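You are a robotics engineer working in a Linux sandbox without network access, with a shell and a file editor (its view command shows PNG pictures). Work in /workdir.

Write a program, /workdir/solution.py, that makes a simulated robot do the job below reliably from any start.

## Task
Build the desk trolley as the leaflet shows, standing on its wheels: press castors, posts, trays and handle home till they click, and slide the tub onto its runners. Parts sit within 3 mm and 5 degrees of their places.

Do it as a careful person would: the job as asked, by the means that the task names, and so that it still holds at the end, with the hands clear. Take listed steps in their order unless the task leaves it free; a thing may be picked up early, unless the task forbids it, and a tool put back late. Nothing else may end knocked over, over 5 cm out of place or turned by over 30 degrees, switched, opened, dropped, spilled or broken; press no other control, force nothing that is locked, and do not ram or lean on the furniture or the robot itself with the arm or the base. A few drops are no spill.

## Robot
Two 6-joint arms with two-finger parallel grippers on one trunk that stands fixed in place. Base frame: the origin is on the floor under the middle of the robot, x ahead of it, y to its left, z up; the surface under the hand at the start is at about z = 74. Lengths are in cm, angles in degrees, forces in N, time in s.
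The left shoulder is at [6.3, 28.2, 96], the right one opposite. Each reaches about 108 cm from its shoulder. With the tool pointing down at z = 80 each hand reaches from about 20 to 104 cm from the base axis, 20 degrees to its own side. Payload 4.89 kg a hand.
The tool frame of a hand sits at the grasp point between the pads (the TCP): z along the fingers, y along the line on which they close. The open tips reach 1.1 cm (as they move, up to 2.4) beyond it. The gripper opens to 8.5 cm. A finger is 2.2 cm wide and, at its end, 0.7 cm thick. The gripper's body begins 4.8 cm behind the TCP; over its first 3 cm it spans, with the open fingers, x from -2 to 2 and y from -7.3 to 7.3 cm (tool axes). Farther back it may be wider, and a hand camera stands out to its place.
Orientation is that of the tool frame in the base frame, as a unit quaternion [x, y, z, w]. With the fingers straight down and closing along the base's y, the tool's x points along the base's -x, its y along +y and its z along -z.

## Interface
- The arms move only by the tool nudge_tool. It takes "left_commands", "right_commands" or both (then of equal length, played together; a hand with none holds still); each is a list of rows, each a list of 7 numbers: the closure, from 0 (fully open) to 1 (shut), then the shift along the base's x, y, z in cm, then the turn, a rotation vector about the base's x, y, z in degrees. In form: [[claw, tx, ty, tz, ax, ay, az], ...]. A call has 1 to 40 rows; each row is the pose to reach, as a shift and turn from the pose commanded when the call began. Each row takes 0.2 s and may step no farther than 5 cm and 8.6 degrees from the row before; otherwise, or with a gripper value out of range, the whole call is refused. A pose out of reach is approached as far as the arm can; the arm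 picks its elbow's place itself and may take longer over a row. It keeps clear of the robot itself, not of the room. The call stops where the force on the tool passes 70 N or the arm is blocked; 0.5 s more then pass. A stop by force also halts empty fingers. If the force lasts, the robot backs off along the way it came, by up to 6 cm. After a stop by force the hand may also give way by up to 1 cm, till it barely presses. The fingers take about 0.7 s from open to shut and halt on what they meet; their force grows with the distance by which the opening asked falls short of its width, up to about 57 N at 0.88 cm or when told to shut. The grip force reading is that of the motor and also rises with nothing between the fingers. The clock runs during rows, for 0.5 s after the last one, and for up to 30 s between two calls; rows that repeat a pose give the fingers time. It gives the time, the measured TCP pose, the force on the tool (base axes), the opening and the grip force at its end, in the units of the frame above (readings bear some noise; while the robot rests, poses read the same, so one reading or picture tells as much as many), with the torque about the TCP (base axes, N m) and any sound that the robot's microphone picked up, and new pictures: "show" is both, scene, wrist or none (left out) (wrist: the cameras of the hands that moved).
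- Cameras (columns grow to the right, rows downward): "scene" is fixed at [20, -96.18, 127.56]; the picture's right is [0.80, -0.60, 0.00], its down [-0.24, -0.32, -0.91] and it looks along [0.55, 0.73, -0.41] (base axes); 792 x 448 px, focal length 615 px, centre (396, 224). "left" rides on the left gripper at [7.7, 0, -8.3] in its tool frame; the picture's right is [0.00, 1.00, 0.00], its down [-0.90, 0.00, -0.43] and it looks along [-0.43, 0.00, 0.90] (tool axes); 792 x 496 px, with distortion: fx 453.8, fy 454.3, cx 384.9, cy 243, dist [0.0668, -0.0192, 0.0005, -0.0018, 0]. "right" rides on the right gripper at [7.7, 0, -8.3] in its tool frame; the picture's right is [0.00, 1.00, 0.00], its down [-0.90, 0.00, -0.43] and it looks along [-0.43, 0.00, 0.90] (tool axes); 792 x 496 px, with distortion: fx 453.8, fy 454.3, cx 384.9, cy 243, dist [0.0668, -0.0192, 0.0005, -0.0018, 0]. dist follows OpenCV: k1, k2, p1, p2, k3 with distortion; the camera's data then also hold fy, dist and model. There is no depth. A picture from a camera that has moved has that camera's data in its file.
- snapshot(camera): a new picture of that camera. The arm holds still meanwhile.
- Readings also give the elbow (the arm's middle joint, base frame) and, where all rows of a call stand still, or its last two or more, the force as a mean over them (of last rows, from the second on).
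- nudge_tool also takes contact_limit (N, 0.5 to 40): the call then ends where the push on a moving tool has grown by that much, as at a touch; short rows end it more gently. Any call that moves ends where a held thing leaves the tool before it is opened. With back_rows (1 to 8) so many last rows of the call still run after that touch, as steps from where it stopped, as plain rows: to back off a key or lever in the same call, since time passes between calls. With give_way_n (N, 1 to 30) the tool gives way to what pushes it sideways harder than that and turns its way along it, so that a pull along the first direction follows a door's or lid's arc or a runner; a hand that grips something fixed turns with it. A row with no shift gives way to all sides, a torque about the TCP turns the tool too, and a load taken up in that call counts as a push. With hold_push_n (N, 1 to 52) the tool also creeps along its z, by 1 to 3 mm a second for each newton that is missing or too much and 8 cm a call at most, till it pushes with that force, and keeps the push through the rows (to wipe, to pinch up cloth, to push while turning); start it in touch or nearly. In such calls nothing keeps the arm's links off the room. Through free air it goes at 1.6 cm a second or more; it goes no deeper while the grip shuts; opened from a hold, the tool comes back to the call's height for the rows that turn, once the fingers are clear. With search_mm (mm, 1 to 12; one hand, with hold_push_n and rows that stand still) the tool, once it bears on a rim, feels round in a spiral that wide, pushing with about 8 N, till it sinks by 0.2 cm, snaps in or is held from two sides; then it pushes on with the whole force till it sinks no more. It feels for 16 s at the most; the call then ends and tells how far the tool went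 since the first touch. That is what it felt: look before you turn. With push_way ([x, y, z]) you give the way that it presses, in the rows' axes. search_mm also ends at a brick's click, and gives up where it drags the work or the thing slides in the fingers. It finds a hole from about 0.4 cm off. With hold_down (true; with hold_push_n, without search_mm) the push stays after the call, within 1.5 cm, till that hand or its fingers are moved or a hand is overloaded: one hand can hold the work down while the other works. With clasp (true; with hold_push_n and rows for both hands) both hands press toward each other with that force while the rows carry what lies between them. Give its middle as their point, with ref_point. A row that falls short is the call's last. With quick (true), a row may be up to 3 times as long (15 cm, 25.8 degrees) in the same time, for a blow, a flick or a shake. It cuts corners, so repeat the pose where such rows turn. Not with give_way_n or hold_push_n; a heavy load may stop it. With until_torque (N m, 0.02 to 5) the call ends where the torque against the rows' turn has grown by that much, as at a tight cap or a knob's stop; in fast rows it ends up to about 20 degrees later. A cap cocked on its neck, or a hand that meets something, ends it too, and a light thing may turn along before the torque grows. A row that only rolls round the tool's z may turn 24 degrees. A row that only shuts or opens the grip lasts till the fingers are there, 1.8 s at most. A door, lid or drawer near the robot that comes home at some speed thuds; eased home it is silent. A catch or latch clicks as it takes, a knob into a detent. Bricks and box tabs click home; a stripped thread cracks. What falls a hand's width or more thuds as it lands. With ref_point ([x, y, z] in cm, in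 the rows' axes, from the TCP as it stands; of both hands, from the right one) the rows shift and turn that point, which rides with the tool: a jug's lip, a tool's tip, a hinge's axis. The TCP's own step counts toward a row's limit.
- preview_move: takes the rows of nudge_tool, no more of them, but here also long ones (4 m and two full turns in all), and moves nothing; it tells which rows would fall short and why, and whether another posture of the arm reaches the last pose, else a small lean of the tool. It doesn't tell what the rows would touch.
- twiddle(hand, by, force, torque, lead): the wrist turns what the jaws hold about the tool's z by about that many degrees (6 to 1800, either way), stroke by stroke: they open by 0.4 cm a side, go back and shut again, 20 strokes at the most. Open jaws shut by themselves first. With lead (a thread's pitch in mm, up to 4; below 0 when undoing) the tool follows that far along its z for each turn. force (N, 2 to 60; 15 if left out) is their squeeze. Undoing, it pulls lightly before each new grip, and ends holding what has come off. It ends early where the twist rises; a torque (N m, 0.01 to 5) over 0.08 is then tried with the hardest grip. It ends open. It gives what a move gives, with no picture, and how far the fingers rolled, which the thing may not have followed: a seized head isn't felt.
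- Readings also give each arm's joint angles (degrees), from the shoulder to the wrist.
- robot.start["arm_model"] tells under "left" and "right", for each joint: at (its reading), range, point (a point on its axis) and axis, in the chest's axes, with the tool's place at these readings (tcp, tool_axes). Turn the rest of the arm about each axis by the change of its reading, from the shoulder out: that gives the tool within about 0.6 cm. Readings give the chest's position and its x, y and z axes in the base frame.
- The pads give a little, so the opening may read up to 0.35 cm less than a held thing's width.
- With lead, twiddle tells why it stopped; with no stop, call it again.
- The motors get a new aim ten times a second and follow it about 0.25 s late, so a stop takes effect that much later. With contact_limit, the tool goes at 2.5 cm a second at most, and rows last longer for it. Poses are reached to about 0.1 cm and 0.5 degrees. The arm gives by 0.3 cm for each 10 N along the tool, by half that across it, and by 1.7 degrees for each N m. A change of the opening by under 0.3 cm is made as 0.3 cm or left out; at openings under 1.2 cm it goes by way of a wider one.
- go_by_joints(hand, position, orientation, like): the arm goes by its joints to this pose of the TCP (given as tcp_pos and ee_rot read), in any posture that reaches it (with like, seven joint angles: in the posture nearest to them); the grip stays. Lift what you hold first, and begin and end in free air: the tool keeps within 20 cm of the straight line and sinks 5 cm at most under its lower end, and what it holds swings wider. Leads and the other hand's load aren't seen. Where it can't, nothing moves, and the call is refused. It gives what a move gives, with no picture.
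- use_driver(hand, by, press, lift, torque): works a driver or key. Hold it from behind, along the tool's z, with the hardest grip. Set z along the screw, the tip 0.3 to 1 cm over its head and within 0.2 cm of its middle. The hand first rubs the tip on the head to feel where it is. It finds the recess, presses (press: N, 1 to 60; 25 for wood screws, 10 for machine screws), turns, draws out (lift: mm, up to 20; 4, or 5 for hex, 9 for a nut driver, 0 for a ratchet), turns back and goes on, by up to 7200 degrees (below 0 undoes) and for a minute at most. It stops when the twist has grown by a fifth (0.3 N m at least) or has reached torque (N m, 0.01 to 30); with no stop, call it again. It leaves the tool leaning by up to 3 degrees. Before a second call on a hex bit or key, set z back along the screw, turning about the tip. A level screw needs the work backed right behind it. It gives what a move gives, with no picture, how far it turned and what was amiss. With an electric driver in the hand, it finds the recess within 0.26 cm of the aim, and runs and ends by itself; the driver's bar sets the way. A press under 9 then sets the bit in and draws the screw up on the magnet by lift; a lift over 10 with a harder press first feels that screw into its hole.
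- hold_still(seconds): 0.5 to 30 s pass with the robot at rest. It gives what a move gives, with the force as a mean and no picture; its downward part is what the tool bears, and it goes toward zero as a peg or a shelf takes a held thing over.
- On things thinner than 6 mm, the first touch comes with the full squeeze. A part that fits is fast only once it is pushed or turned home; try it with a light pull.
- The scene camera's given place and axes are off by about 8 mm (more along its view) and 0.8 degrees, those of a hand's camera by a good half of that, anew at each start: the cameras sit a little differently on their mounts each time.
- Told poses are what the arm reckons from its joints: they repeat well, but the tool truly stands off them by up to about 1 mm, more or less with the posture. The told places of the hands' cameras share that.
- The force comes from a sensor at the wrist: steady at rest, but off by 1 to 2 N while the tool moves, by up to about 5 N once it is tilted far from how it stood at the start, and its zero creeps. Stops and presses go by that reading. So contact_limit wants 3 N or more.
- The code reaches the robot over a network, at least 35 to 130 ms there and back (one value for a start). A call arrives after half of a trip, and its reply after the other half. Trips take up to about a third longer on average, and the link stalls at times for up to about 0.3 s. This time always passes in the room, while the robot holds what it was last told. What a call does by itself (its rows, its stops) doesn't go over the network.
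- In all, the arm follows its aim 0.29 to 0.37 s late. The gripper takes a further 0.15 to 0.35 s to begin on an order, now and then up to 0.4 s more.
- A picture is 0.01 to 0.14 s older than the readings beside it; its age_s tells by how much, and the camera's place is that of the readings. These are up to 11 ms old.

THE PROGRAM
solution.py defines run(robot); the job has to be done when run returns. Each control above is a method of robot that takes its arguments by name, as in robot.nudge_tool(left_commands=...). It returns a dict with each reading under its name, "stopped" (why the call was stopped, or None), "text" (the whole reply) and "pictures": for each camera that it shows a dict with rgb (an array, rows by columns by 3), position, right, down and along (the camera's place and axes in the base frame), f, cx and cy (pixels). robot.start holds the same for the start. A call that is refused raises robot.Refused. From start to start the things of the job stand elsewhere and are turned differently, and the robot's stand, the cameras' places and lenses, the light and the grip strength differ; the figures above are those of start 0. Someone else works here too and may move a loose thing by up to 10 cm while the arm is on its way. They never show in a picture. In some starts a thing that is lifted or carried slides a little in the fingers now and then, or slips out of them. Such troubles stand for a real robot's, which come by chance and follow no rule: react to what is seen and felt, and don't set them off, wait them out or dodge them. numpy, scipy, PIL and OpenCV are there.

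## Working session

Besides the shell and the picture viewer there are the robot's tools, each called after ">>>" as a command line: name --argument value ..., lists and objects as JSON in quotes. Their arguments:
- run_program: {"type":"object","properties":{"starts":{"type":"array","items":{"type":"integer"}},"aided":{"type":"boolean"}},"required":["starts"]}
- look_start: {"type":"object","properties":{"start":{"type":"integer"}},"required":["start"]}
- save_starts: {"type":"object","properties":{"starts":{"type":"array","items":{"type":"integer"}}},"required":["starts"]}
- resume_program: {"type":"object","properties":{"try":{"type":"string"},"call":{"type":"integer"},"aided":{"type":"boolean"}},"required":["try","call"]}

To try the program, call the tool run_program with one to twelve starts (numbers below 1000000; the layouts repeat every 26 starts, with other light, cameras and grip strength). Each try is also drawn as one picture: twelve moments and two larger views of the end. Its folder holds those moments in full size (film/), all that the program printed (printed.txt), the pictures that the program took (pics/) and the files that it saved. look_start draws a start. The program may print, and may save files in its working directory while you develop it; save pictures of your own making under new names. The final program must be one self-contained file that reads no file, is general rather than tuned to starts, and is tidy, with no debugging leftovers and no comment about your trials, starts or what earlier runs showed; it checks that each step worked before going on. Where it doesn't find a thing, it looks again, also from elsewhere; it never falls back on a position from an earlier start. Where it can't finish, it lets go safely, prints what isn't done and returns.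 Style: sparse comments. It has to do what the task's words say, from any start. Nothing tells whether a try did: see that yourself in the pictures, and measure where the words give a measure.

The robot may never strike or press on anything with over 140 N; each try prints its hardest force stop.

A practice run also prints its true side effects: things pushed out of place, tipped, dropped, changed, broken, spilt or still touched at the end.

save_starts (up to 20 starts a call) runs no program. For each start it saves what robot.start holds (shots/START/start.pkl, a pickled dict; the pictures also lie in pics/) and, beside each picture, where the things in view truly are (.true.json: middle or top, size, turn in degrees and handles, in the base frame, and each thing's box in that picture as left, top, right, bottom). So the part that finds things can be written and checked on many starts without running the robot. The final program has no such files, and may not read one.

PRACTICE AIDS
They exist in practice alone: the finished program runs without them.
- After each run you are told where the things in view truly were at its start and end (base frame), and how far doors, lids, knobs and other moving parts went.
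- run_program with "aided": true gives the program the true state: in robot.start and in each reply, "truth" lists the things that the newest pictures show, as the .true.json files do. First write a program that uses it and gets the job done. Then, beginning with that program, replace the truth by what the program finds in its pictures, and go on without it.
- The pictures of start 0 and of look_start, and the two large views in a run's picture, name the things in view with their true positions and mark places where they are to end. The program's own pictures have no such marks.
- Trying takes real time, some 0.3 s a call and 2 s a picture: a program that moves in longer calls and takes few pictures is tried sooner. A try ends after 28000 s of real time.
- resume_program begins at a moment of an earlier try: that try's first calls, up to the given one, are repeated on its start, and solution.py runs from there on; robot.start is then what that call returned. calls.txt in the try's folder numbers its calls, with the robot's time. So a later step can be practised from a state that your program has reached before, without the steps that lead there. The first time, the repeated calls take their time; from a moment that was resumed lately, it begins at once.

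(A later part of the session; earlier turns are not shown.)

```bash
cd /workdir; cat src/j_job.py | sed -n 1,345p
```

```text
# ---------------------------------------------------------------- the job

HARDEST = 52
DEPTH = 1.1
TOP = pose(None, 2 * TIER * Z)
HANDLE_SEAT = shifted(TOP, (CORNERS[0, 0], 0, RIM))
TUB_HOME = shifted(TOP, -(TUB_HANGS + TUB_RIM) * Z)
BAR_GRASPS = bar_grasps((0, 15, -15, 30, -30, 45, -45), (0, 20, -20, 35, -35), (0, 1.5, -1.5), (1.0, 1.7))
END_GRASPS = wall_grasps((WALL / 2 - WALL_X, 0, 2 * TIER + 1.4), X)


def holding_grasps(side):
    """For the hand that steadies the trolley: by a long wall of its top, by its end or by its handle."""
    walls = [grasp for x in (0, 2.5, -2.5, 5, -5)
             for grasp in wall_grasps((x, side[1] * (WALL_Y - WALL / 2), 2 * TIER + 1.4), Y, abs(x) / 25)]
    bar = [Grasp(HANDLE_SEAT @ grasp.T, grasp.width, grasp.opening, grasp.cost + 0.6) for grasp in BAR_GRASPS]
    return walls + END_GRASPS + bar


def grasps_away_from(seat):
    """By the walls of the tray that has this seat at a corner."""
    return [Grasp(shifted(grasp.T, (seat[2, 3] - RIM) * Z), WALL, grasp.opening, grasp.cost)
            for grasp in GRASPS["shelf"] if math.dist(grasp.T[:2, 3], seat[:2, 3]) > 12]


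def both_ways(seat):
    return [(0.0, seat @ flat(0, 0, 0, yaw)) for yaw in (0, 180)]


class Builder(Handler):
    """Puts the trolley together. A seat is a part's pose in the trolley's axes, once it is home."""

    def __init__(self, robot):
        super().__init__(robot)
        self.without_posts = self.trolley.shape
        self.tub, self.tub_off = None, 0.0
        self.unloaded = np.zeros(3)

    def goals(self, seats):
        return [(cost, self.trolley.T @ seat) for cost, seat in seats]

    def fetch(self, name, seats, grasps=None, avoid=()):
        """Takes up a loose part so that it can go into one of the seats; gives the arm and that seat."""
        if not self.parts(name):
            raise Trouble(f"no {name} is in view")
        plan_for = lambda thing, *skip: self.choose(thing, grasps or GRASPS[name], self.goals(seats), None, avoid, skip)
        effort = lambda thing: (plan_for(thing) or Plan(100 - bool(self.any_grasp(thing)))).cost
        strays = [thing for thing in self.parts(name) if name == "post" and not racked(thing) and not self.whim]
        thing = min(strays or self.parts(name),
                    key=lambda thing: effort(thing) + math.dist(thing.middle, self.trolley.middle) / 40)
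        for _ in range(6):
            self.inspect(thing)
            plan = plan_for(thing)
            if plan:
                self.pick(plan.arm, thing, plan.grasp)
                if plan.grasp.swings:
                    plan.arm.hold, plan.arm.swing = inv(plan.hold), -19.0
                return plan.arm, seats[plan.goal][1]
            plan = self.any_grasp(thing)
            if not plan:
                self.make_room(thing)
                continue
            self.pick(plan.arm, thing, plan.grasp)
            if name == "handle":
                if not self.choose(thing, grasps, self.goals(seats), [self.other(plan.arm)], held=True):
                    plan = self.hand_over(plan.arm, GRASPS[name])
                plan = self.hand_over(plan.arm, grasps, self.goals(seats))
                return plan.arm, seats[plan.goal][1]
            self.put_aside(plan.arm, serves=lambda T: getattr(plan_for(new_part(name, T), thing), "cost", np.inf) < 4)
        raise Trouble(f"the {name} can't be gripped as it has to be")

    def any_grasp(self, thing, skip=(), extra=()):
        """A grasp with which the thing can also be put down again."""
        apron = Thing("apron", Shape().box((-8, -99, -1), (0, 99, 0), 0), pose(None, (self.table.edge, 0, TABLE)))
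        return self.choose(thing, GRASPS[thing.name], extra=[apron, *extra], skip=skip)

    def make_room(self, thing):
        """Moves the thing, or a neighbour that keeps the fingers from it."""
        if thing.name == "post" and abs(thing.T[2, 2]) < 0.18 and self.coax(thing):
            return
        gap = lambda other, T: room_for(other, [T], [thing], 9)[0]
        near = [other for other in self.parts() + [self.trolley] * (not self.upright) if other is not thing]
        near = sorted(near, key=lambda other: gap(other, other.T))[:3]
        zone = Thing("zone", Shape().box(thing.bounds[0] - 1.5, thing.bounds[1] + 1.5), thing.T)
        for skip in [[other] for other in near] + [near[:2], near]:
            freed = lambda *moved: getattr(self.any_grasp(thing, skip, moved), "cost", np.inf) < 3
            for other in skip if freed() else ():
                if other is self.trolley:
                    return self.drag(self.way_off(thing))
                if self.any_grasp(other):
                    return self.clear_away(other, zone, lambda T: freed(new_part(other.name, T)))
        now = gap(self.trolley, self.trolley.T)
        farther = lambda T: gap(self.trolley, T) > now + 2.5
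        if not (self.upright and thing.middle[2] < TABLE + 4 and self.move_trolley(farther)):
            raise Trouble(f"the {thing.name} can't be gripped where it lies")

    def coax(self, post):
        """Slides or rolls a lying post toward where it can be gripped; tells whether it found a way."""
        along = unit(post.T[:3, 2] * (1, 1, 0))
        rolls, slides = ([(far, k * way) for far in fars for k in (1, -1)]
                         for fars, way in (((1.5, 3), np.cross(Z, along)), ((2, 4, 6, 9), along)))
        for far, way in rolls + slides:
            path = straight(post.T, shifted(post.T, far * way), 0.5)
            moved = new_part("post", path[-1])
            free = room_for(post, [shifted(T, 0.3 * Z) for T in path[1:]], self.things[1:]).min() > -0.25
            if free and moved.middle[0] > self.table.edge + 3 and self.any_grasp(moved, [post]):
                rolling = abs(way @ along) < 0.5
                stroke = straight(post.T, shifted(post.T, 1.8 * way), 0.3) if rolling else path
                if self.rub(post, rubs(post, way), stroke):
                    post.T = shifted(post.T, -0.9 * way * rolling)
                    return True
        return False

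    def clear_away(self, part, zone, serves=None):
        self.inspect(part)
        plan = self.any_grasp(part)
        if not plan:
            raise Trouble(f"the {part.name} is in the way")
        self.pick(plan.arm, part, plan.grasp)
        self.put_aside(plan.arm, [zone], serves)

    def tool_for(self, arm, seat):
        return self.trolley.T @ seat @ inv(arm.hold)

    def bring(self, arm, seat, offset, spots=(0.3 * Z,)):
        """Holds the load off its seat by offset, with the load and the trolley measured there."""
        self.travel(arm, shifted(self.tool_for(arm, seat), offset + 1.2 * unit(offset)))
        for _ in range(3):
            before = self.tool_for(arm, seat)
            self.measure(arm, (self.trolley.T @ seat)[:3, 3] + spots, 1 if arm.load.name in ("castor", "post") else 2)
            far, bent = apart(before, self.tool_for(arm, seat))
            if far > 2.5 or bent > 12:
                self.travel(arm, shifted(self.tool_for(arm, seat), offset + 1.2 * unit(offset)))
            elif not self.settle(arm, shifted(self.tool_for(arm, seat), offset), 5):
                break
            elif far < 0.5 and bent < 3:
                return
        raise Trouble(f"the {arm.load.name} didn't come to its place")

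    def insert(self, arm, seat):
        """Lowers the load into its seat as far as it goes freely; gives the tool's pose for when it is home."""
        for _ in range(4):
            self.bring(arm, seat, (DEPTH + 1.0) * Z)
            self.make_way(arm, [shifted(self.tool_for(arm, seat), -2 * Z)])
            self.unloaded, self.snapped = arm.force, False
            if (self.thread if arm.grasp.swings else self.probe)(arm, seat):
                return self.tool_for(arm, seat)
            self.shift(arm, 1.5 * Z)
            wedged = (arm.force - self.unloaded)[2] < -1.4
            if wedged:
                self.slide(arm, shifted(self.tool_for(arm, seat), 0.15 * Z), 0.3, 12)
                return self.tool_for(arm, seat)
        raise Trouble(f"the {arm.load.name} doesn't go into its place")

    def thread(self, arm, seat):
        """Sets the tip of a hanging castor in its hole, then brings the stem upright."""
        goal, home = self.tool_for(arm, seat), self.trolley.T @ seat
        tip = apply(home @ about_axle(arm.swing), -STEM * Z) - apply(home, -STEM * Z)
        self.settle(arm, shifted(goal, (DEPTH + 0.4) * Z - tip))
        for by in ((DEPTH - 0.2) * Z - tip, (DEPTH - 0.4) * Z, 0.15 * Z):
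            if not self.slide(arm, shifted(goal, by), 0.3, 5):
                break
        return arm.T[2, 3] - goal[2, 3] < 0.5

    def probe(self, arm, seat):
        """Dips the load into its seat; where it meets the rim, again a little aside. Wide parts get less push."""
        goal, first = self.tool_for(arm, seat), self.random.uniform(0, 360)
        low, step = (0.3, 0.14) if arm.load.name == "post" else (0.65, 0.09)
        for aside in [0 * X] + [turn(Z, first + 60 * k) @ (step * X) for k in range(6)]:
            over, dipped = (shifted(goal, aside + height * Z) for height in (DEPTH + 0.45, low))
            up = shifted(arm.aim, max(over[2, 3] - arm.aim[2, 3], 0) * Z)
            self.follow(arm, [up, up, over, over, *straight(over, dipped, 0.2), dipped], contact_limit=20)
            if arm.T[2, 3] - goal[2, 3] < 0.9:
                if arm.load.name == "post":
                    return True
                self.slide(arm, shifted(goal, aside + 0.15 * Z), 0.2, 8)
                if arm.T[2, 3] - goal[2, 3] < 0.36:
                    return True
        return False

    def press(self, arm, floor, way=-Z):
        """Pushes on step by step till a click is heard, but not below floor; tells whether it was."""
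        for _ in range(14):
            if self.snapped or (arm.force - self.unloaded)[2] > HARDEST or arm.T[2, 3] < floor:
                break
            self.shift(arm, 0.35 * way)
        self.relax(arm)
        return self.snapped

    def bear_on(self, arm, force):
        for _ in range(8):
            push = (arm.force - self.unloaded)[2]
            if push < force:
                self.shift(arm, -0.25 * Z if push > 2 else -0.4 * Z)

    def point_at(self, thing, point, holds=None):
        """Brings the shut fingertips over a point of a part; with holds, the other hand steadies the trolley."""
        work = lambda T: [T, backed(T, 6)]
        can_hold = lambda arm, T: self.hold_for(self.other(arm), holds, work(T), 0.0)
        tips = touches(point, 0.0)
        held = holds and self.choose(thing, [tip for tip in tips if tip.cost < 0.7], suits=can_hold)
        plan = held or self.choose(thing, tips)
        if not plan:
            raise Trouble(f"the {thing.name} can't be reached to press it")
        arm, place = plan.arm, inv(self.trolley.T) @ thing.T
        if held:
            self.steady(self.other(arm), holds, work(thing.T @ plan.grasp.T), 0.0)
            thing.T = self.trolley.T @ place
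        self.approach(arm, thing, plan.grasp, [0.2, 0.2, 0.05, 0.1, 0.1, 1])
        self.unloaded, self.snapped = arm.force, False
        return arm

    def hands_off(self, arm):
        self.shift(arm, 6 * Z)
        if self.other(arm).grasp:
            self.let_go(self.other(arm))

    def poke(self, thing, point, holds=None):
        """Presses a seated part home with the fingertips."""
        arm = self.point_at(thing, point, holds)
        done = self.press(arm, arm.T[2, 3] - 1.6)
        self.hands_off(arm)
        if not done:
            raise Trouble(f"the {thing.name} didn't click home")

    def attach(self, thing, seat):
        shape = Shape().add(self.trolley.shape, np.zeros(3))
        if thing.name == "castor":
            shape.add(SWIVEL, seat[:3, 3] - SWIVEL.rods[0][1])
            self.wheel_seats.append(seat)
        else:
            shape.add(thing.shape, seat[:3, 3])
        if thing.name == "top":
            self.trolley.T = self.trolley.T @ pose(seat[:3, :3])
        if thing.name != "post":
            self.without_posts = shape
        self.trolley.reshape(shape)
        self.things.remove(thing)
        self.wanted[thing.name] -= 1

    def seated(self, name, seats):
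        """The part that lies loose in one of the seats, and that seat."""
        marks = {"handle": CORNERS[:2] * Y, "post": [0 * Z, 4 * Z]}.get(name, CORNERS)
        play = 1.15 if name in ("handle", "post") else 0.8
        for thing, (_, seat) in itertools.product(self.parts(name), seats):
            if np.linalg.norm(apply(thing.T, marks) - apply(self.trolley.T @ seat, marks), axis=1).max() < play:
                return thing, seat

    def lay_in(self, name, seats, grasps=None):
        """Lays a part into one of the seats, and looks whether it lies there."""
        arm, seat = self.fetch(name, seats, grasps)
        thing = arm.load
        self.insert(arm, seat)
        self.relax(arm)
        self.let_go(arm)
        P = apply(thing.T, thing.core[::1 + len(thing.core) // 12])
        views = [self.watch(self.other(arm), P, thing)]
        views.append(self.watch(arm, P, thing, [views[0].eye]))
        self.trolley.T = self.levelled(self.trolley.T)
        fits = register(views, [thing.fit([0.3, 0.3, 0.3, 4, 4, 2]), self.trolley.fit(STANDING)])
        thing.T, self.trolley.T = (fit.T for fit in fits)
        if min(fit.score for fit in fits) < TRUSTED or not self.seated(name, seats):
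            raise Trouble(f"the {name} doesn't lie in its seat")
        return thing, seat

    def mount_castor(self, corner):
        outward = heading(np.sign(corner))
        seats = [(abs(by) / 60, flat(*corner[:2], -STUB, outward + by) @ UPSIDE_DOWN) for by in range(-165, 181, 15)]
        arm, seat = self.fetch("castor", seats)
        for _ in range(3):
            goal = self.insert(arm, seat)
            if self.press(arm, goal[2, 3] - 0.35):
                castor = arm.load
                self.let_go(arm)
                return self.attach(castor, seat)
            self.shift(arm, 3 * Z)
        raise Trouble("the castor didn't click home")

    def mount_post(self, corner, tier):
        """A trolley that has rolled may have a wheel turned inward, and tips under the push unless it is held."""
        seats = [(0.0, flat(*corner[:2], tier * TIER + RIM, spin)) for spin in range(0, 360, 15)]
        post, seat = self.seated("post", seats) or (None, None)
        done = False
        if not post:
            arm, seat = self.fetch("post", seats, POST_GRASPS)
            post, goal = arm.load, self.insert(arm, seat)
            done = self.press(arm, np.inf if self.rolled else goal[2, 3] - 0.5)
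            self.let_go(arm)
            post.T = self.trolley.T @ seat
        if not done:
            self.poke(post, POST * Z, grasps_away_from(seat))
        self.attach(post, seat)

    def leaning_posts(self):
        """The seats of the open posts whose tops stand off their places, each with how far."""
        seats = [self.deck @ pose(None, corner + RIM * Z) for corner in CORNERS]
        P = np.vstack([apply(self.trolley.T @ seat, [0 * Z, POST * Z]) for seat in seats])
        arm, views = self.nearer(self.trolley), []
        for _ in range(3):
            views.append(self.watch(arm, P, self.trolley, [view.eye for view in views], (52, 64, 75), (29, 34)))
        self.find_trolley(views)
        below = Fit(self.without_posts, self.trolley.T, STANDING)
        posts = [Fit(SHAPES["post"], self.trolley.T @ seat, [0.03, 0.03, 0.05, 2, 2, 0.01]) for seat in seats]
        adjust(views, [below, *posts], ((8, False),) + CLOSE + FINE, loosened(views[1:]))
        leans = [apply(inv(below.T @ seat) @ post.T, POST * Z) * (1, 1, 0) for seat, post in zip(seats, posts)]
        return [(seat, lean) for seat, lean, post in zip(seats, leans, posts)
                if post.score > TRUSTED and np.linalg.norm(lean) > 0.14]

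    def right_posts(self):
        """Posts have play in their sockets: draws the leaning ones upright, so that a tray fits over all four."""
        for _ in range(3):
            askew = self.leaning_posts()
            if not askew:
                break
            for seat, lean in askew:
                arm = self.point_at(self.trolley, apply(seat, POST * Z + lean), grasps_away_from(seat))
                self.bear_on(arm, 5)
                self.shift(arm, -self.trolley.T[:3, :3] @ lean)
                self.bear_on(arm, 20)
                self.relax(arm)
                self.hands_off(arm)

    def mount_tray(self, name, tier):
        seats = both_ways(pose(None, tier * TIER * Z))
        if name == "top":
            seats = [(2.0 * ((self.trolley.T @ seat)[1, 0] > 0), seat) for _, seat in seats]
        if not self.seated(name, seats):
            for tray in self.parts(name):
                if room_for(tray, [tray.T], [self.trolley])[0] < 0 and self.any_grasp(tray):
                    self.clear_away(tray, self.trolley)
            self.right_posts()
        tray, seat = self.seated(name, seats) or self.lay_in(name, seats)
        self.poke(tray, FLOOR * Z)
        self.attach(tray, seat)

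    def hold_for(self, arm, grasps, work, width):
        """A grasp on the trolley that keeps clear of the poses in which the other hand is going to work."""
        worker = self.other(arm)
        avoid = [thing for T in work for thing in worker.things(T, width)]
        clear = lambda arm, T: self.clearance(worker, work, arm.things(T, 0.7), width, anyway=True).min() > 0.5
        return self.choose(self.trolley, grasps, arms=[arm], extra=avoid, suits=clear)

    def steady(self, arm, grasps, work, width):
        """Takes hold of the trolley for the other hand's work, and follows how that shifts it."""
        plan = self.hold_for(arm, grasps, work, width)
```

```bash
cd /workdir; cat src/j_job.py | sed -n 345,680p
```

```text
        plan = self.hold_for(arm, grasps, work, width)
        if not plan:
            raise Trouble("the trolley can't be held")
        seen = lambda: adjust([self.look(arm)], [self.trolley.fit(LYING)], FINE,
                              others=bodies(self.things, self.trolley)).T
        measured = self.trolley.T
        self.approach(arm, self.trolley, plan.grasp, STANDING)
        self.trolley.T = before = seen()
        self.close(arm, self.trolley, plan.grasp)
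        self.trolley.T = seen() @ inv(before) @ (measured if apart(measured, before)[0] < 0.6 else before)

    def mount_handle(self):
        seats = [(0.0, HANDLE_SEAT)]
        handle, seat = self.seated("handle", seats) or self.lay_in("handle", seats, BAR_GRASPS)
        outward = self.trolley.T[:3, 0]
        arm = self.left if outward[1] > 0 else self.right
        for inward in (0.4, 0.25, 0.55):
            plan = self.choose(handle, bar_grasps((0, 15), (10, 0, -10, 25), (0,), (1.0,)), arms=[arm])
            if not plan:
                break
            if not self.other(arm).grasp:
                self.steady(self.other(arm), END_GRASPS, [handle.T @ plan.grasp.T], 3.4)
            self.seize(arm, handle, plan.grasp, [0.3, 0.3, 0.1, 2, 2, 1])
            self.unloaded, self.snapped = arm.force, False
            start = arm.aim
            done = self.press(arm, arm.T[2, 3] - 1.0, -Z - inward * outward)
            self.slide(arm, start)
            self.let_go(arm)
            if done:
                self.let_go(self.other(arm))
                return self.attach(handle, seat)
        raise Trouble("the handle didn't click home")

    def enter(self, arm, seat, out):
        """Slides the tub's flange into the runners, one corner ahead for more play; tells whether they bear it."""
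        goal, axes = self.tool_for(arm, seat), self.trolley.T[:3, :3]
        square = shifted(goal, 7.2 * axes @ out)
        skew = swung(square, turn(Z, -5 * out[1]), apply(self.trolley.T, 6.6 * X + 6.2 * out))
        stops = [shifted(T, axes @ (x * X - depth * out)) for T, x, depth in
                 ((skew, -0.25, -1.1), (skew, -0.25, 0.55), (skew, 0.2, 0.55), (square, 0.2, 0.6), (square, 0, 1.2))]
        self.settle(arm, stops[0], 5)
        if not (all(self.slide(arm, T, 0.25, 4) for T in stops[1:]) and self.slide(arm, goal, 0.8, 8)):
            return False
        self.pause()
        self.unloaded = arm.force
        for _ in range(5):
            self.shift(arm, -0.2 * Z)
            self.pause()
            if (arm.force - self.unloaded)[2] > 1.2:
                return self.slide(arm, shifted(goal, -0.3 * Z))
        self.slide(arm, goal)
        return False

    def hang_tub(self):
        """Slides the tub onto its runners as far as the fingers can hold it."""
        out = Y * -np.sign(self.trolley.T[0, 1])
        away = lambda by: by * self.trolley.T[:3, :3] @ out
        plan = self.choose(self.trolley, holding_grasps(-out), arms=[self.left])
        avoid = [Thing(thing.name, thing.shape, shifted(thing.T, away(by) - 3 * Y)) for by in (0, -10)
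                 for thing in (self.left.things(self.trolley.T @ plan.grasp.T, 3.0) if plan else ())]
        arm, seat = self.fetch("tub", both_ways(shifted(TUB_HOME, 5.2 * out + 0.25 * Z)), avoid=avoid)
        tub, holder = arm.load, self.other(arm)
        grip = arm.T[:3, 3] + 1.2 * arm.T[:3, 2]
        arm.hold = inv(arm.T) @ swung(tub.T, turn(np.cross(Z, tub.middle - grip), TUB_SAG), grip)
        mouth = [x * self.trolley.T[:3, 0] + away(2) + z * Z for x in (-9, 9) for z in (-5, 5)]
        for _ in range(4):
            self.bring(arm, seat, away(9.0), mouth)
            before = self.seen_hold(arm)
            self.steady(holder, holding_grasps(-out), [self.tool_for(arm, seat), arm.T], 3.0)
            arm.hold = self.seen_hold(arm) @ inv(before) @ arm.hold
            if self.enter(arm, seat, out):
                break
            self.shift(arm, away(9.5 - (arm.T - self.tool_for(arm, seat))[:3, 3] @ away(1)), 1.0)
            self.let_go(holder)
        else:
            raise Trouble("the tub doesn't go onto its runners")
        arm.grasp = Grasp(arm.grasp.T, WALL, 1.8)
        self.let_go(arm)
        self.tub, self.tub_off = tub, 5.2 * out[1]
        tub.name, self.wanted["tub"] = "hanging tub", 0

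    def locate_tub(self, arm):
        """Finds how far the tub hangs from the middle of its runners."""
        tub, views = self.tub, []
        tub.T = self.trolley.T @ shifted(TUB_HOME, self.tub_off * Y)
        front = -5.9 * np.sign(tub.T[0, 1])
        P, ahead = apply(tub.T, [(x, front, z) for x in (-5.9, 5.9) for z in (0.5, 3.3)]), apply(tub.T, 6 * front * Y)
        for _ in range(2):
            views.append(self.watch(arm, P, tub, [ahead] + [view.eye for view in views], (64, 75, 84), (24, 30, 36)))
        self.trolley.T = refit(views, self.trolley.fit(STANDING), [tub.body]).T
        tub.T = self.trolley.T @ shifted(TUB_HOME, self.tub_off * Y)
        sliding = Fit(tub_shape(0.1), tub.T, [0.03, 0.5, 0.03, 0.1, 0.1, 0.2], axes=tub.T[:3, :3])
        fits = register(views, [sliding, self.trolley.fit(STANDING)], pinned=0)
        if min(fit.score for fit in fits) < TRUSTED:
            raise Trouble("the tub doesn't hang on its runners")
        tub.T, self.trolley.T = (fit.T for fit in fits)
        self.tub_off = (inv(self.trolley.T) @ tub.T)[1, 3]

    def push_tub(self):
        """Pushes the tub to the middle of its runners with the fingertips, while the other hand holds the trolley."""
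        free = [arm for arm in self.arms if not arm.grasp]
        arm = min(free, key=lambda arm: math.dist(arm.T[:3, 3], self.tub.middle))
        for _ in range(5):
            self.locate_tub(arm)
            if abs(self.tub_off) < 0.26:
                self.tub = None
                return
            way = -np.sign(self.tub_off) * Y
            along = self.trolley.T[:3, :3] @ way
            for tool in nudges(way):
                end = self.trolley.T @ shifted(TUB_HOME, -0.05 * way) @ tool
                start = shifted(end, -(abs(self.tub_off) + 2.5) * along)
                if self.clearance(arm, straight(start, end, 1.0), self.around(arm, [self.tub]), 4.5).min() > 0.2:
                    break
            else:
                raise Trouble("the tub can't be reached to push it")
            if not self.other(arm).grasp:
                self.steady(self.other(arm), holding_grasps(way), [start, end], 4.5)
            self.spread(arm, 4.5)
            self.travel(arm, start)
            self.settle(arm, start)
            self.slide(arm, end, 0.4, 8)
            self.pause()
            self.tub_off = -way[1] * min((end - arm.T)[:3, 3] @ along + 0.05, abs(self.tub_off))
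            self.tub.T = self.trolley.T @ shifted(TUB_HOME, self.tub_off * Y)
            self.shift(arm, -4 * along, 2.0)
        raise Trouble("the tub is not in the middle of its runners")

    def sites(self, depths):
        """Places for the trolley to stand on, so far from the table's edge; the first depth is the best."""
        y = self.trolley.T[1, 3]
        sites = [(abs(dx - depths[0]) / 5 + abs(dy) / 20 + abs(yaw) / 25,
                  flat(self.table.edge + dx, y + dy, TABLE + WHEELS_HIGH, end + yaw))
                 for dx in depths for dy in (0, -3, 3, -6, 6, -10, 10)
                 for yaw in (0, 10, -10, 20, -20) for end in (90, -90)]
        room = room_for(self.trolley, [T for _, T in sites], self.things[1:], 4)
        return [(cost + (4 - gap) / 3, T) for (cost, T), gap in zip(sites, room) if gap > 0.8]

    def way_off(self, thing):
        """A short free way for the base that takes it off the thing."""
        start, others, ways = self.trolley.T, self.things[1:], []
        least = min(room_for(self.trolley, [start], others)[0], 0.5) - 0.05
        for far, way in itertools.product((2, 3.5, 5, 7), range(0, 360, 15)):
            path = straight(start, shifted(start, turn(Z, way) @ (far * X)), 1.0)
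            if path[-1][0, 3] > self.table.edge + 10 and room_for(self.trolley, path, others, 1).min() > least:
                gaps = [room_for(self.trolley, path[-1:], things, 4)[0] for things in ([thing], self.parts())]
                ways.append((gaps[0] + gaps[1] / 2 - far / 10, path))
        if not ways:
            raise Trouble("the base is hemmed in")
        return max(ways, key=lambda way: way[0])[1]

    def way_to_edge(self, things):
        """The freest way for the base to where a long side overhangs the table's edge."""
        start, ways = self.trolley.T, []
        square = turn(Z, -wrap(heading(start[:3, 0]) - 90, 180)) @ start[:3, :3]
        for dy, first in itertools.product((0, 1, -1, 2, -2, 4, -4, 6, -6, 9, -9), (0, 0.5, 1)):
            end = pose(square, (self.table.edge + WALL_Y - 3.5, start[1, 3] + dy, start[2, 3]))
            via = pose(square, start[:3, 3] + first * dy * Y)
            path = [T for a, b in ((start, via), (via, end)) for T in straight(a, b, 1.0)]
            ways.append((min(room_for(self.trolley, path[1:], things).min(), 1.5) - abs(dy) / 40, path))
        return max(ways, key=lambda way: way[0])

    def rub(self, thing, grasps, path):
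        """Draws a thing along the path under the fingertips; gives the arm, if one can reach it."""
        plan = self.choose(thing, grasps, [(0.0, path[-1])])
        if not plan:
            return None
        arm = plan.arm
        self.approach(arm, thing, plan.grasp, STANDING)
        self.unloaded = arm.force
        self.bear_on(arm, 7)
        hold = inv(thing.T) @ arm.aim
        self.follow(arm, [shifted(T, (thing.T - T)[2, 3] * Z) @ hold for T in path + path[-1:]])
        thing.T = arm.aim @ inv(hold)
        self.shift(arm, 2 * Z)
        self.slide(arm, backed(arm.aim, 5))
        return arm

    def drag(self, path):
        """Moves the upturned base."""
        arm = self.rub(self.trolley, touches(np.zeros(3), 6.0, Z), path)
        if not arm:
            raise Trouble("the base can't be reached to move it")
        self.locate_trolley(arm)

    def clear_way(self):
        """Clears the base's way to the table's edge and, if it can, what the trolley is going to stand in front of."""
        path = self.way_to_edge(self.holders + self.parts(*LARGE))[1]
        y = path[-1][1, 3]
        lane = Thing("lane", Shape().box((0, -13, 0), (60, 13, 9)), pose(None, (self.table.edge, y, TABLE)))
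        for part in self.parts():
            blocks = apart(path[0], path[-1])[0] > 2 and room_for(self.trolley, path, [part]).min() < 0.8
            if blocks and not self.any_grasp(part):
                self.make_room(part)
            if blocks or lane.distance(part.middle[None])[0] < 0 and self.any_grasp(part):
                self.clear_away(part, lane)

    def find_in_hand(self, arm):
        """Where the base hangs, level, in the hand."""
        base, views, high = self.trolley, [], self.trolley.T[2, 3] - TABLE
        for _ in range(3):
            with contextlib.suppress(Trouble):
                views.append(self.watch(self.other(arm), apply(base.T, CORNERS), base, [view.eye for view in views],
                                        (15, 28, 40), (36, 42, 48)))
                spots = find_rectangles(views, (20.9, 13.9), high + 2.2, (CREAM,), 3, self.parts(*LARGE))
                spots = [shifted(T, high * Z) for T in spots if math.dist(T[:2, 3], arm.T[:2, 3]) < 14]
                fit = best_fit(views, base, [base.T, *spots], [0.6, 0.6, 0.3, 2, 2, 4], bodies(self.things, base))
                if fit.score > TRUSTED + 0.1:
                    return min((fit.T @ flat(0, 0, 0, yaw) for yaw in (0, 180)), key=lambda T: apart(T, base.T)[1])
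        return base.T

    def flip(self, arm, site):
        """Turns the held base over; gives the site for it, which is another one if it has slid along the pads."""
        inland = shifted(arm.aim, (9, 0, 5))
        if self.route(arm, inland, self.around(arm))[0]:
            self.travel(arm, inland)
        self.travel(arm, shifted(site @ inv(arm.hold), 10 * Z))
        T = self.find_in_hand(arm)
        far, bent = apart(T, self.trolley.T)
        if far < 0.8 and bent < 4:
            return site
        self.trolley.T, arm.hold = T, inv(arm.T) @ T
        sites = self.sites((13, 12, 11, 10))
        plan = sites and self.choose(self.trolley, [grasp_of(arm)], sites, [arm], held=True)
        return sites[plan.goal][1] if plan else site

    def carry_base(self, grasps, sites):
        plan = sites and self.choose(self.trolley, grasps, sites)
        if plan:
            arm, site = plan.arm, sites[plan.goal][1]
            self.pick(arm, self.trolley, plan.grasp)
            self.set_down(arm, site if self.upright else self.flip(arm, site))
            self.locate_trolley(arm)
        return plan

    def move_trolley(self, serves=None):
        """Lifts the trolley by its highest tray to a good site, or to the best one that serves."""
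        sites = [(cost, T) for cost, T in self.sites((19, 17, 21, 15.5, 23) if serves else (19, 17, 21))
                 if apart(T, self.trolley.T)[1] < 100 and (not serves or serves(T))]
        grasps = [Grasp(self.deck @ grasp.T, WALL, grasp.opening, grasp.cost) for grasp in GRASPS["shelf"]]
        return self.carry_base(grasps, sites)

    def mind_trolley(self):
        """Brings the trolley back if it stands too near the table's edge, too far from it, or askew."""
        depth, askew = self.trolley.T[0, 3] - self.table.edge, wrap(heading(self.trolley.T[:3, 0]) - 90, 180)
        if self.upright and not (15 < depth < 24 and abs(askew) < 30):
            self.move_trolley()

    def turn_over(self):
        """Stands the base on its wheels, well back from the table's edge."""
        for _ in range(4):
            if not self.upright:
                self.clear_way()
                if not self.carry_base(GRASPS["base"], self.sites((13, 12, 11))):
                    self.drag(self.way_to_edge(self.things[1:])[1])
        if not self.upright:
            raise Trouble("the base can't be turned over")
        self.mind_trolley()

    def recover(self):
        """Frees the hands, and looks at everything afresh."""
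        self.upset = True
        for arm in self.arms:
            if arm.grasp and not arm.load:
                self.let_go(arm)
        for arm in self.arms:
            if arm.load:
                views, corners = [], apply(self.trolley.T, CORNERS)
                with contextlib.suppress(Trouble):
                    for _ in range(3):
                        views.append(self.watch(self.other(arm), corners, self.trolley, [view.eye for view in views],
                                                (20, 35, 50), (42, 48)))
                    self.find_trolley(views)
                self.put_aside(arm)
        if self.calibrated:
            self.take_stock(self.sweep())
            if not any(room_for(part, [part.T], [self.trolley])[0] < 0 for part in self.parts("hanging tub", *KIT)):
                self.mind_trolley()

    def persist(self, step, *args):
        for tries in range(7):
            self.whim = max(tries - 1, 0)
            try:
                if tries:
                    self.recover()
                return step(*args)
            except Trouble as trouble:
                print(trouble)
        raise Trouble("giving up")

    def far_first(self):
        return sorted(CORNERS, key=lambda corner: -math.dist(apply(self.trolley.T, corner), self.left.shoulder))

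    def build(self):
        self.persist(self.calibrate)
        for corner in self.far_first():
            self.persist(self.mount_castor, corner)
        self.persist(self.turn_over)
        for tier, tray in enumerate(("shelf", "top")):
            for corner in self.far_first():
                self.persist(self.mount_post, corner, tier)
            self.persist(self.mount_tray, tray, tier + 1)
        self.persist(self.mount_handle)
        self.persist(self.hang_tub)
        self.persist(self.push_tub)

    def withdraw(self):
        """Lets go of everything, and takes the hands away."""
        for arm in sorted(self.arms, key=lambda arm: arm.load is None):
            try:
                if arm.load:
                    self.put_aside(arm)
            except Trouble:
                self.slide(arm, shifted(arm.aim, (TABLE - arm.load.corners()[:, 2].min()) * Z), 0.5, 5)
            if arm.grasp:
                self.let_go(arm)
        for arm in self.arms:
            with contextlib.suppress(Trouble):
                self.park(arm)

    def undone(self):
        parts = [f"{count} x {name}" for name, count in self.wanted.items() if count]
        return parts + ["pushing the tub in"] * bool(self.tub)


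def run(robot):
    builder = Builder(robot)
    try:
        builder.build()
    except Trouble:
        print("Not done:", ", ".join(builder.undone()))
    else:
        print("The trolley is built.")
    with contextlib.suppress(Trouble):
        builder.withdraw()
```

```bash
cd /workdir; cat src/i_grasp.py
```

```text
# ---------------------------------------------------------------- taking hold

class Grasp:
    """A tool pose in a part's axes. A castor held by its wheel swings, so it has other such poses later."""

    def __init__(self, T, width, opening, cost=0.0, later=None):
        self.T, self.width, self.opening, self.cost = T, width, opening, cost
        self.swings, self.later = bool(later), later or [(0.0, T)]
        self.back = 6.0

    def run_up(self, T):
        return [backed(T, share * self.back) for share in (0, 0.25, 0.5, 1)]


def grasp_of(arm):
    """The grasp in which the arm has its load now."""
    return Grasp(inv(arm.hold), arm.grasp.width, arm.grasp.opening)


def jaws(point, closing, lean, depth, way=-Z):
    """The tool pose that has the point between its pads, depth beyond the TCP."""
    R = frame(way, closing) @ turn(Y, -lean)
    return pose(R, point - depth * R[:, 2])


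def fan(point, closing, leans, depths, width, opening, cost=0.0, way=-Z, fussy=1 / 60):
    """Grasps that share a closing line; the first lean and depth are the best."""
    return [Grasp(jaws(point, side * closing, lean, depth, way), width, opening,
                  cost + fussy * abs(lean - leans[0]) + 0.4 * abs(depth - depths[0]))
            for side in (1, -1) for lean in leans for depth in depths]


def castor_grasps():
    grasps = []
    for side, depth, opening in itertools.product((Y, -Y), (1.3, 1.8, 2.3), (4.2, 3.4)):
        later = [(abs(lean - 25) / 80, jaws(AXLE, side, lean, depth)) for lean in (25, 10, 40, -10, -25)]
        grasps += [Grasp(jaws(AXLE, side, lean, depth), WHEEL_WIDTH, opening, 0.6 * depth - 0.4 * opening + 0.9, later)
                   for lean in range(0, 360, 12)]
    grasps += [Grasp(swung(grasp.T, turn(grasp.T[:3, 0], tilt), AXLE), WHEEL_WIDTH, 4.2, grasp.cost + 2, grasp.later)
               for grasp in grasps if grasp.opening > 4 for tilt in (-12, 12)]
    leans = [side * lean for lean in range(35, 126, 10) for side in (1, -1)]
    grasps += fan(AXLE + 0.05 * X, X, leans, (1.2, 1.7, 2.2), 3.1, 4.6, 1.0, fussy=0)
    for z, spin in itertools.product((0, -0.5), (0, 65, 90, 115)):
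        grasps += fan(z * Z, turn(Z, spin) @ Y, leans, (1.6, 1.9), 1.45, 2.4, 1.5, fussy=0)
    return grasps


def post_grasps():
    """By the upper end, for pressing it in."""
    return [grasp for spin in range(0, 180, 15) for below, cost in ((1.2, 0), (2.6, 0.5))
            for grasp in fan((POST - below) * Z, turn(Z, spin) @ Y, (30, 20, 40, 50, 58), (0, 0.8, 1.6, 2.3),
                             2.0, 3.6, cost)]


def cross_grasps():
    """Across a post that lies with its x axis down, for taking it out of a tight spot."""
    return [Grasp(jaws(z * Z, k * turn(Z, spin) @ Y, k * (90 + lean), 1.6 + abs(lean) / 62), 2.0, opening,
                  2.4 - opening / 2 + abs(z - 4) / 8)
            for k, spin, opening in itertools.product((1, -1), (0, 10, -10, 22, -22), (3.4, 2.7))
            for z in (4, 2.3, 5.8, 0.9, 7.4, -0.2, 8.6) for lean in (0, 20, -20, 40, -40, 55)
            if -0.3 < z - lean / 50 < 8.7]


def wall_grasps(point, closing, cost=0.0):
    return fan(np.array(point), closing, (10, -5, 25, -20, 35, -35, 45), (1.7, 2.1, 2.5), WALL, 3.0, cost,
               fussy=1 / 120)


def tray_grasps():
    long = [((x, k * (WALL_Y - WALL / 2), 1.4), Y, abs(x) / 15) for k in (1, -1) for x in (-5, -2.5, 0, 2.5, 5)]
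    short = [((k * (WALL_X - WALL / 2), y, 1.4), X, 1.0) for k in (1, -1) for y in (-1.5, 0, 1.5)]
    return [grasp for spot in long + short for grasp in wall_grasps(*spot)]


def bar_grasps(rolls, leans, places, depths):
    return [grasp for roll in rolls for y in places
            for grasp in fan(BAR + y * Y, turn(Y, roll) @ X, leans, depths, 1.58, 3.4, abs(y) / 8,
                             turn(Y, roll) @ -Z, 1 / 120)]


def leg_grasps():
    """By one leg of the handle, which leaves its bar to the other hand."""
    return [grasp for side in (np.eye(3), MIRROR)
            for spot, width in ((LEG[0] - 0.6 * Z, 2.02), ((LEG[1] + LEG[2]) / 2, 1.6))
            for grasp in fan(spot @ side, Y, range(0, 360, 15), (1.0, 1.4, 1.7, 2.1), width, 3.4, 2 - width, fussy=0)]


def base_grasps():
    """Over the floor and the rim of a long side, from beside it."""
    grasps = [grasp for k in (1, -1) for x in (0, 2, -2)
              for grasp in fan(np.array([x, k * (WALL_Y - 1.5), RIM / 2]), Z, (0, 6, -6, 12, -12, 24, -24), (1.2, 1.7),
                               2.55, 4.6, abs(x) / 5, -k * Y)]
    for grasp in grasps:
        grasp.back = 3.6
    return grasps


def stand_off(lean):
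    """How far from a surface the middle of the leaning fingertips keeps, so that their corner is clear of it."""
    return 0.7 + 1.1 * abs(np.sin(np.radians(lean)))


def touches(point, width, way=-Z):
    """The fingertips a little above a point, ready to press it."""
    return [Grasp(jaws(point - stand_off(lean) * way, turn(Z, spin) @ Y, lean, fingertip(width), way),
                  width, width, abs(lean) / 25) for spin in range(0, 360, 15) for lean in (0, 8, 16, 25)]


def rubs(post, way):
    """The fingertips a little above a lying post, ready to slide or roll it that way."""
    along, side = post.T[:3, 2], np.cross(Z, way)
    leans = (0, 15, -15, 30, -30, 45, -45) if abs(way @ along) > 0.5 else (0,)
    return [Grasp(inv(post.T) @ jaws(post.middle + by * along + 0.2 * way + (1 + stand_off(lean)) * Z,
                                     k * side, lean, fingertip(0.6)), 0.6, 0.6, abs(lean) / 30 + abs(by) / 4)
            for k in (1, -1) for lean in leans for by in (0, 1.5, -1.5, 3, -2.5)]


def nudges(way):
    """Tool poses with the open fingertips at the tub's wall, to push it that way."""
    for lean, side in itertools.product(np.radians((40, 50, 30)), (-X, X)):
        cos, sin = np.cos(lean), np.sin(lean)
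        yield jaws(1.4 * Z - TUB_WALL * way - 1.1 * (cos * way + sin * Z), side * way[1], 0, fingertip(4.5),
                   sin * way - cos * Z)


POST_GRASPS = post_grasps()
GRASPS = {"castor": castor_grasps(), "post": POST_GRASPS + cross_grasps(), "shelf": tray_grasps(), "top": tray_grasps(),
          "handle": leg_grasps(), "base": base_grasps(),
          "tub": [grasp for k in (1, -1) for x in (0, 2, -2)
                  for grasp in wall_grasps((x, k * 5.9, 2.4), Y, abs(x) / 6)]}


def slant(poses):
    """A cost for tools that don't point down."""
    return (np.degrees(np.arccos(np.clip(-poses[:, 2, 2], -1, 1))) / 60) ** 2


Plan = collections.namedtuple("Plan", "cost arm grasp hold goal", defaults=[None] * 4)


class Handler(Looker):
    """Takes things up and puts them down. With whim, it doesn't stick to the easiest grasp."""

    whim = 0.0

    def choose(self, thing, grasps, goals=None, arms=None, extra=(), skip=(), held=False, suits=None):
        """The easiest free grasp with which the thing can be set into one of the goals, given as (cost, pose)."""
        known = {}

        def tightness(arm, grasp, T, placing):
            key = arm, grasp.opening, placing, (T.round(3) + 0.0).tobytes()
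            if key not in known:
                things = self.around(arm, [self.other(arm), thing, *skip]) + list(extra)
                poses = grasp.run_up(T)
                room = self.clearance(arm, poses[:1], things, grasp.opening, 1.0)[0]
                if room > 0:
                    lifts = [shifted(T, up * Z) for up in (1.5, 4)]
                    room = self.clearance(arm, poses + lifts, things, grasp.opening, 1.0).min()
                if room > 0 and not placing:
                    room = min(room, self.clearance(arm, poses, [thing], grasp.opening, 1.0).min())
                known[key] = np.inf if room < 0.17 else 2 * max(0.6 - room, 0)
            return known[key]

        picks = thing.T @ np.array([grasp.T for grasp in grasps])
        options = []
        for arm in arms or self.arms:
            first = np.array([grasp.cost for grasp in grasps]) + (0 if held else arm.strain(picks) + slant(picks))
            whim = self.whim * self.random.random(len(grasps))
            options += [(cost + whim[k], arm, k) for k, cost in enumerate(first) if cost < 5]
        best = Plan(np.inf)
        for cost, arm, k in sorted(options, key=lambda option: option[0]):
            if cost >= best.cost:
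                break
            grasp, ends = grasps[k], [(0.0, grasps[k].T, None)]
            if goals:
                ends = [(a + b, hold, j) for a, hold in grasp.later for j, (b, _) in enumerate(goals)]
                tools = np.array([goals[j][1] @ hold for _, hold, j in ends])
                more = np.array([end[0] for end in ends]) + arm.strain(tools) + slant(tools)
                ends = [(more[n], *ends[n][1:]) for n in np.argsort(more) if cost + more[n] < best.cost]
            if ends and not held:
                cost += tightness(arm, grasp, picks[k], False)
            if suits and cost < best.cost and not suits(arm, picks[k]):
                continue
            for more, hold, j in ends:
                if cost + more >= best.cost:
                    break
                total = cost + more + (tightness(arm, grasp, goals[j][1] @ hold, True) if goals else 0)
                if total < best.cost:
                    best = Plan(total, arm, grasp, hold, j)
        return best if best.arm else None

    def approach(self, arm, thing, grasp, spread):
        """Brings the open fingers round the thing, after a last look at it."""
        self.spread(arm, grasp.opening)
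        self.make_way(arm, [backed(thing.T @ grasp.T, by) for by in (-3, 0, 3)])
        self.travel(arm, backed(thing.T @ grasp.T, grasp.back))
        if not confirm([self.look(arm)], thing, spread, bodies(self.things, thing)):
            raise Trouble(f"the {thing.name} is not where it was")
        other = self.other(arm)
        if other.load is thing:
            other.hold = inv(other.T) @ thing.T
        T = thing.T @ grasp.T
        if self.clearance(arm, grasp.run_up(T), width=grasp.opening, care=1).min() < 0:
            raise Trouble(f"there is no room for the fingers at the {thing.name}")
        if self.settle(arm, backed(T, min(4, grasp.back))):
            self.slide(arm, T, 0.8, 6)
        if apart(arm.T, T)[0] > 0.3:
            self.slide(arm, backed(T, grasp.back))
            raise Trouble(f"the fingers didn't get to the {thing.name}")

    def seize(self, arm, thing, grasp, spread):
        self.approach(arm, thing, grasp, spread)
        self.close(arm, thing, grasp)

    def close(self, arm, thing, grasp):
        arm.grasp = grasp
        self.spread(arm, 0)
        if abs(arm.width - grasp.width) > 0.2 + 0.06 * grasp.width:
            self.let_go(arm)
            raise Trouble(f"the fingers missed the {thing.name}")

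    def take(self, arm, thing, grasp):
        may_tilt = thing.name == "castor" or self.other(arm).load
        self.seize(arm, thing, grasp, [0.3, 0.3, 0.1, 1, 1, 3] if may_tilt else [0.4, 0.4, 0.08, 0.3, 0.3, 2])
        arm.load, arm.hold, arm.held_width = thing, inv(arm.T) @ thing.T, arm.width
        arm.lay = np.eye(3) if thing.name in LARGE else thing.T[:3, :3]

    def pick(self, arm, thing, grasp):
        self.take(arm, thing, grasp)
        self.shift(arm, 4 * Z, 1.5)

    def let_go(self, arm):
        grasp, arm.grasp, arm.load = arm.grasp, None, None
        self.spread(arm, grasp.opening)
        ways = [backed(arm.aim, 6), shifted(arm.aim, 6 * Z), shifted(backed(arm.aim, 4), 4 * Z)]
        rooms = [self.clearance(arm, course(arm.side, arm.aim, T, 1.0), width=arm.gap).min() for T in ways]
        self.slide(arm, ways[int(np.argmax(np.array(rooms) + (0.2, 0, 0)))], 2.0)

    def set_down(self, arm, T):
        """Lowers the load to that pose, or till it touches, and lets go."""
        goal = T @ inv(arm.hold)
        self.travel(arm, shifted(goal, 3.5 * Z))
        self.slide(arm, shifted(goal, -0.3 * Z), 0.35, 5)
        self.relax(arm)
        arm.load.T, arm.load = T, None
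        self.spread(arm, arm.width + 0.4)
        self.let_go(arm)

    def elbow_room(self, things):
        """For each cell of the plan: how far it is from the things and from the table's edges."""
        free = (open_table(self.table, self.leaflet) & (PLAN[..., 0] > self.table.edge + 2)).astype(np.uint8)
        free = cv2.dilate(free, np.ones((1, 11), np.uint8))
        for thing in things:
            cv2.fillConvexPoly(free, cv2.convexHull(cells(thing.corners())[:, ::-1].copy()), 0)
        return CELL * cv2.distanceTransform(free, cv2.DIST_L2, 5)

    def spots_for(self, arm, avoid):
        """Free places for the load on the table, the easiest first. A post lies or stands, the rest lies as before."""
        thing, lays = arm.load, [(0.0, arm.lay)]
        if thing.name == "post":
            lays = [(0.0, frame(X, Y) @ frame(Z, np.cross(Z, arm.hold[2, :3])).T), (1.5, np.eye(3))]
        if thing.name == "handle":
            lays.append((1.5, thing.T[:3, :3]))
        room = self.elbow_room([other for other in self.things[2:] if other is not thing] + list(avoid))
        spots, balls = PLAN[::4, ::4][room[::4, ::4] > 2], filling(thing.shape, 0.8)
        poses, costs = [], []
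        for (first, lay), yaw in itertools.product(lays, range(-165, 181, 15)):
            R = turn(Z, yaw) @ lay
            T = np.tile(resting(thing.shape, pose(R, -R @ np.mean(thing.bounds, 0))), (len(spots), 1, 1))
            under = apply(T[0], balls[:, :3])[:, :2] + spots[:, None]
            gap = (room[tuple(np.moveaxis(cells(under), 2, 0))] - balls[:, 3]).min(1)
            T[:, :2, 3] += spots
            tools = T @ inv(arm.hold)
            cost = first + arm.strain(tools) + slant(tools) + np.linalg.norm(spots - thing.middle[:2], axis=1) / 40
            cost += apart(tools[0], arm.T)[1] / 300 + np.maximum(4.5 - gap, 0) ** 2 / 5
            cost += self.whim * self.random.random()
            poses += list(T[gap > 0.8])
            costs += list(cost[gap > 0.8])
        return distinct((poses[k] for k in np.argsort(costs)[:np.isfinite(costs).sum()]), 60, 6, 20)

    def put_aside(self, arm, avoid=(), serves=None):
        """Lays the load on a free spot of the table; if it can, on one that serves."""
        thing, spots = arm.load, self.spots_for(arm, avoid)
        grasp = grasp_of(arm)
        for rise in (0.4, 1.6):
            free = [T for T in spots if self.choose(thing, [grasp], [(0.0, shifted(T, rise * Z))], [arm], held=True)]
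            if free:
                return self.set_down(arm, next(filter(serves or np.any, free), free[0]))
        raise Trouble(f"there is no free spot for the {thing.name}")

    def hand_over(self, giver, grasps, goals=None):
        """Passes the load to the other hand, in a grasp that serves one of the goals."""
        taker, thing = self.other(giver), giver.load
        giving, balls = Thing("hand", hand_shape(3.4), inv(giver.hold)), filling(hand_shape(3.4), 0.3)
        fits = lambda grasp: min((giving.distance(apply(T, balls[:, :3]), 3) - balls[:, 3]).min()
                                 for T in grasp.run_up(grasp.T))
        plans = [self.choose(thing, [grasp], goals, [taker], held=True)
                 for grasp in grasps if grasp.cost < 0.4 and fits(grasp) > 1]
        places = np.tile(np.eye(4), (20000, 1, 1))
        places[:, :3, :3] = Rotation.random(len(places), self.random).as_matrix()
        places[:, :3, 3] = self.random.uniform((self.table.edge + 10, -45, 84), (self.table.edge + 22, 30, 112),
                                               (len(places), 3))
        gives = places @ inv(giver.hold)
        first = giver.strain(gives) + slant(gives) + (places[:, 2, 3] - TABLE) / 20
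        rest, free = self.around(giver, [taker, thing]), first < 4
        for by in (0, 6):
            free[free] = self.clearance(giver, gives[free] @ pose(None, -by * Z), rest) > 2.5
        places, gives, first = places[free], gives[free], first[free]
        options = []
        for plan in filter(None, plans):
            takes = places @ plan.grasp.T
            cost = first + plan.cost + taker.strain(takes) + slant(takes)
            options += [(cost[k], k, plan) for k in np.argsort(cost)[:150] if np.isfinite(cost[k])]
        for _, k, plan in sorted(options, key=lambda option: option[0])[:1500]:
            give, take = giver.grasp.run_up(gives[k]), plan.grasp.run_up(places[k] @ plan.grasp.T)
            if (self.clearance(taker, take, rest, 3.4).min() > 2.5
                    and self.clearance(taker, take, giver.things(give[0], 3.4), 3.4).min() > 0.8
                    and self.clearance(giver, give, taker.things(take[0], 3.4), 3.4).min() > 0.8
                    and self.route(giver, gives[k], rest)[0]):
                break
        else:
            raise Trouble(f"there is no room to pass the {thing.name} on")
        self.travel(giver, gives[k])
        self.measure(giver)
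        self.take(taker, thing, plan.grasp)
        taker.lay = giver.lay
        self.let_go(giver)
        return plan

    def seen_hold(self, arm):
        """How the load sits in the hand, by that hand's camera alone: enough to follow a change."""
        thing = arm.load
        fit = thing.fit([0.15, 0.03, 0.15, 1.5, 1.5, 0.3], axes=arm.T[:3, :3], pivot=apply(inv(arm.hold), 1.2 * Z))
        return inv(arm.T) @ adjust([self.look(arm)], [fit], CLOSE, others=bodies(self.things, thing)).T

    def measure(self, arm, spots=(), helps=1):
        """Finds afresh how the load sits in the hand and, with spots on it to watch, where the trolley stands."""
        helper, thing = self.other(arm), arm.load
        P = apply(thing.T, thing.core[::1 + len(thing.core) // 12])
        P = np.vstack([P, *itertools.islice(itertools.cycle(spots), len(P) // 2)])
        self.pause()
        views = [self.look(arm)]
        if helps == 1:
            views.append(self.watch(helper, P, thing, [views[0].eye]))
        for _ in range(helps if helps > 1 else 0):
            views.append(self.watch(helper, P, thing, [view.eye for view in views[1:]], (64, 75, 84)))
        swings = arm.grasp.swings
        if swings:
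            thing.T = thing.T @ about_axle(arm.swing)
        pivot = AXLE if swings else apply(inv(arm.hold), 1.2 * Z)
        fit = thing.fit([0.3, 0.06, 0.3, 2.5, 8 if swings else 4, 1.5], axes=arm.T[:3, :3], pivot=pivot)
        found = lambda by: refit(views, fit.at(swung(thing.T, turn(arm.T[:3, 1], by), apply(thing.T, pivot))),
                                 bodies(self.things, thing))
        fits = [found(0)]
        if fits[0].score < 0.55 and thing.name != "castor":  # it may have swung far between the pads
            best = max((found(by) for by in (-60, -40, -20, 20, 40, 60)), key=SCORE)
            if best.score > fits[0].score + 0.1:
                fits, fit = [best], fit.at(best.T)
        if len(spots):
            self.trolley.T = self.levelled(self.trolley.T)
            others = bodies([other for other in self.things if other is not thing], self.trolley)
            fits = register(views, [fit, self.trolley.fit(STANDING)], others)
        if min(fit.score for fit in fits) < TRUSTED:
            raise Trouble(f"the {thing.name} or the trolley is not where it was")
        for body, fit in zip((thing, self.trolley), fits):
            body.T = fit.T
        if swings:
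            arm.swing = np.degrees(np.arctan2(-thing.T[2, 0], thing.T[2, 2]))
            thing.T = thing.T @ about_axle(-arm.swing)
        arm.hold = inv(arm.T) @ thing.T
```

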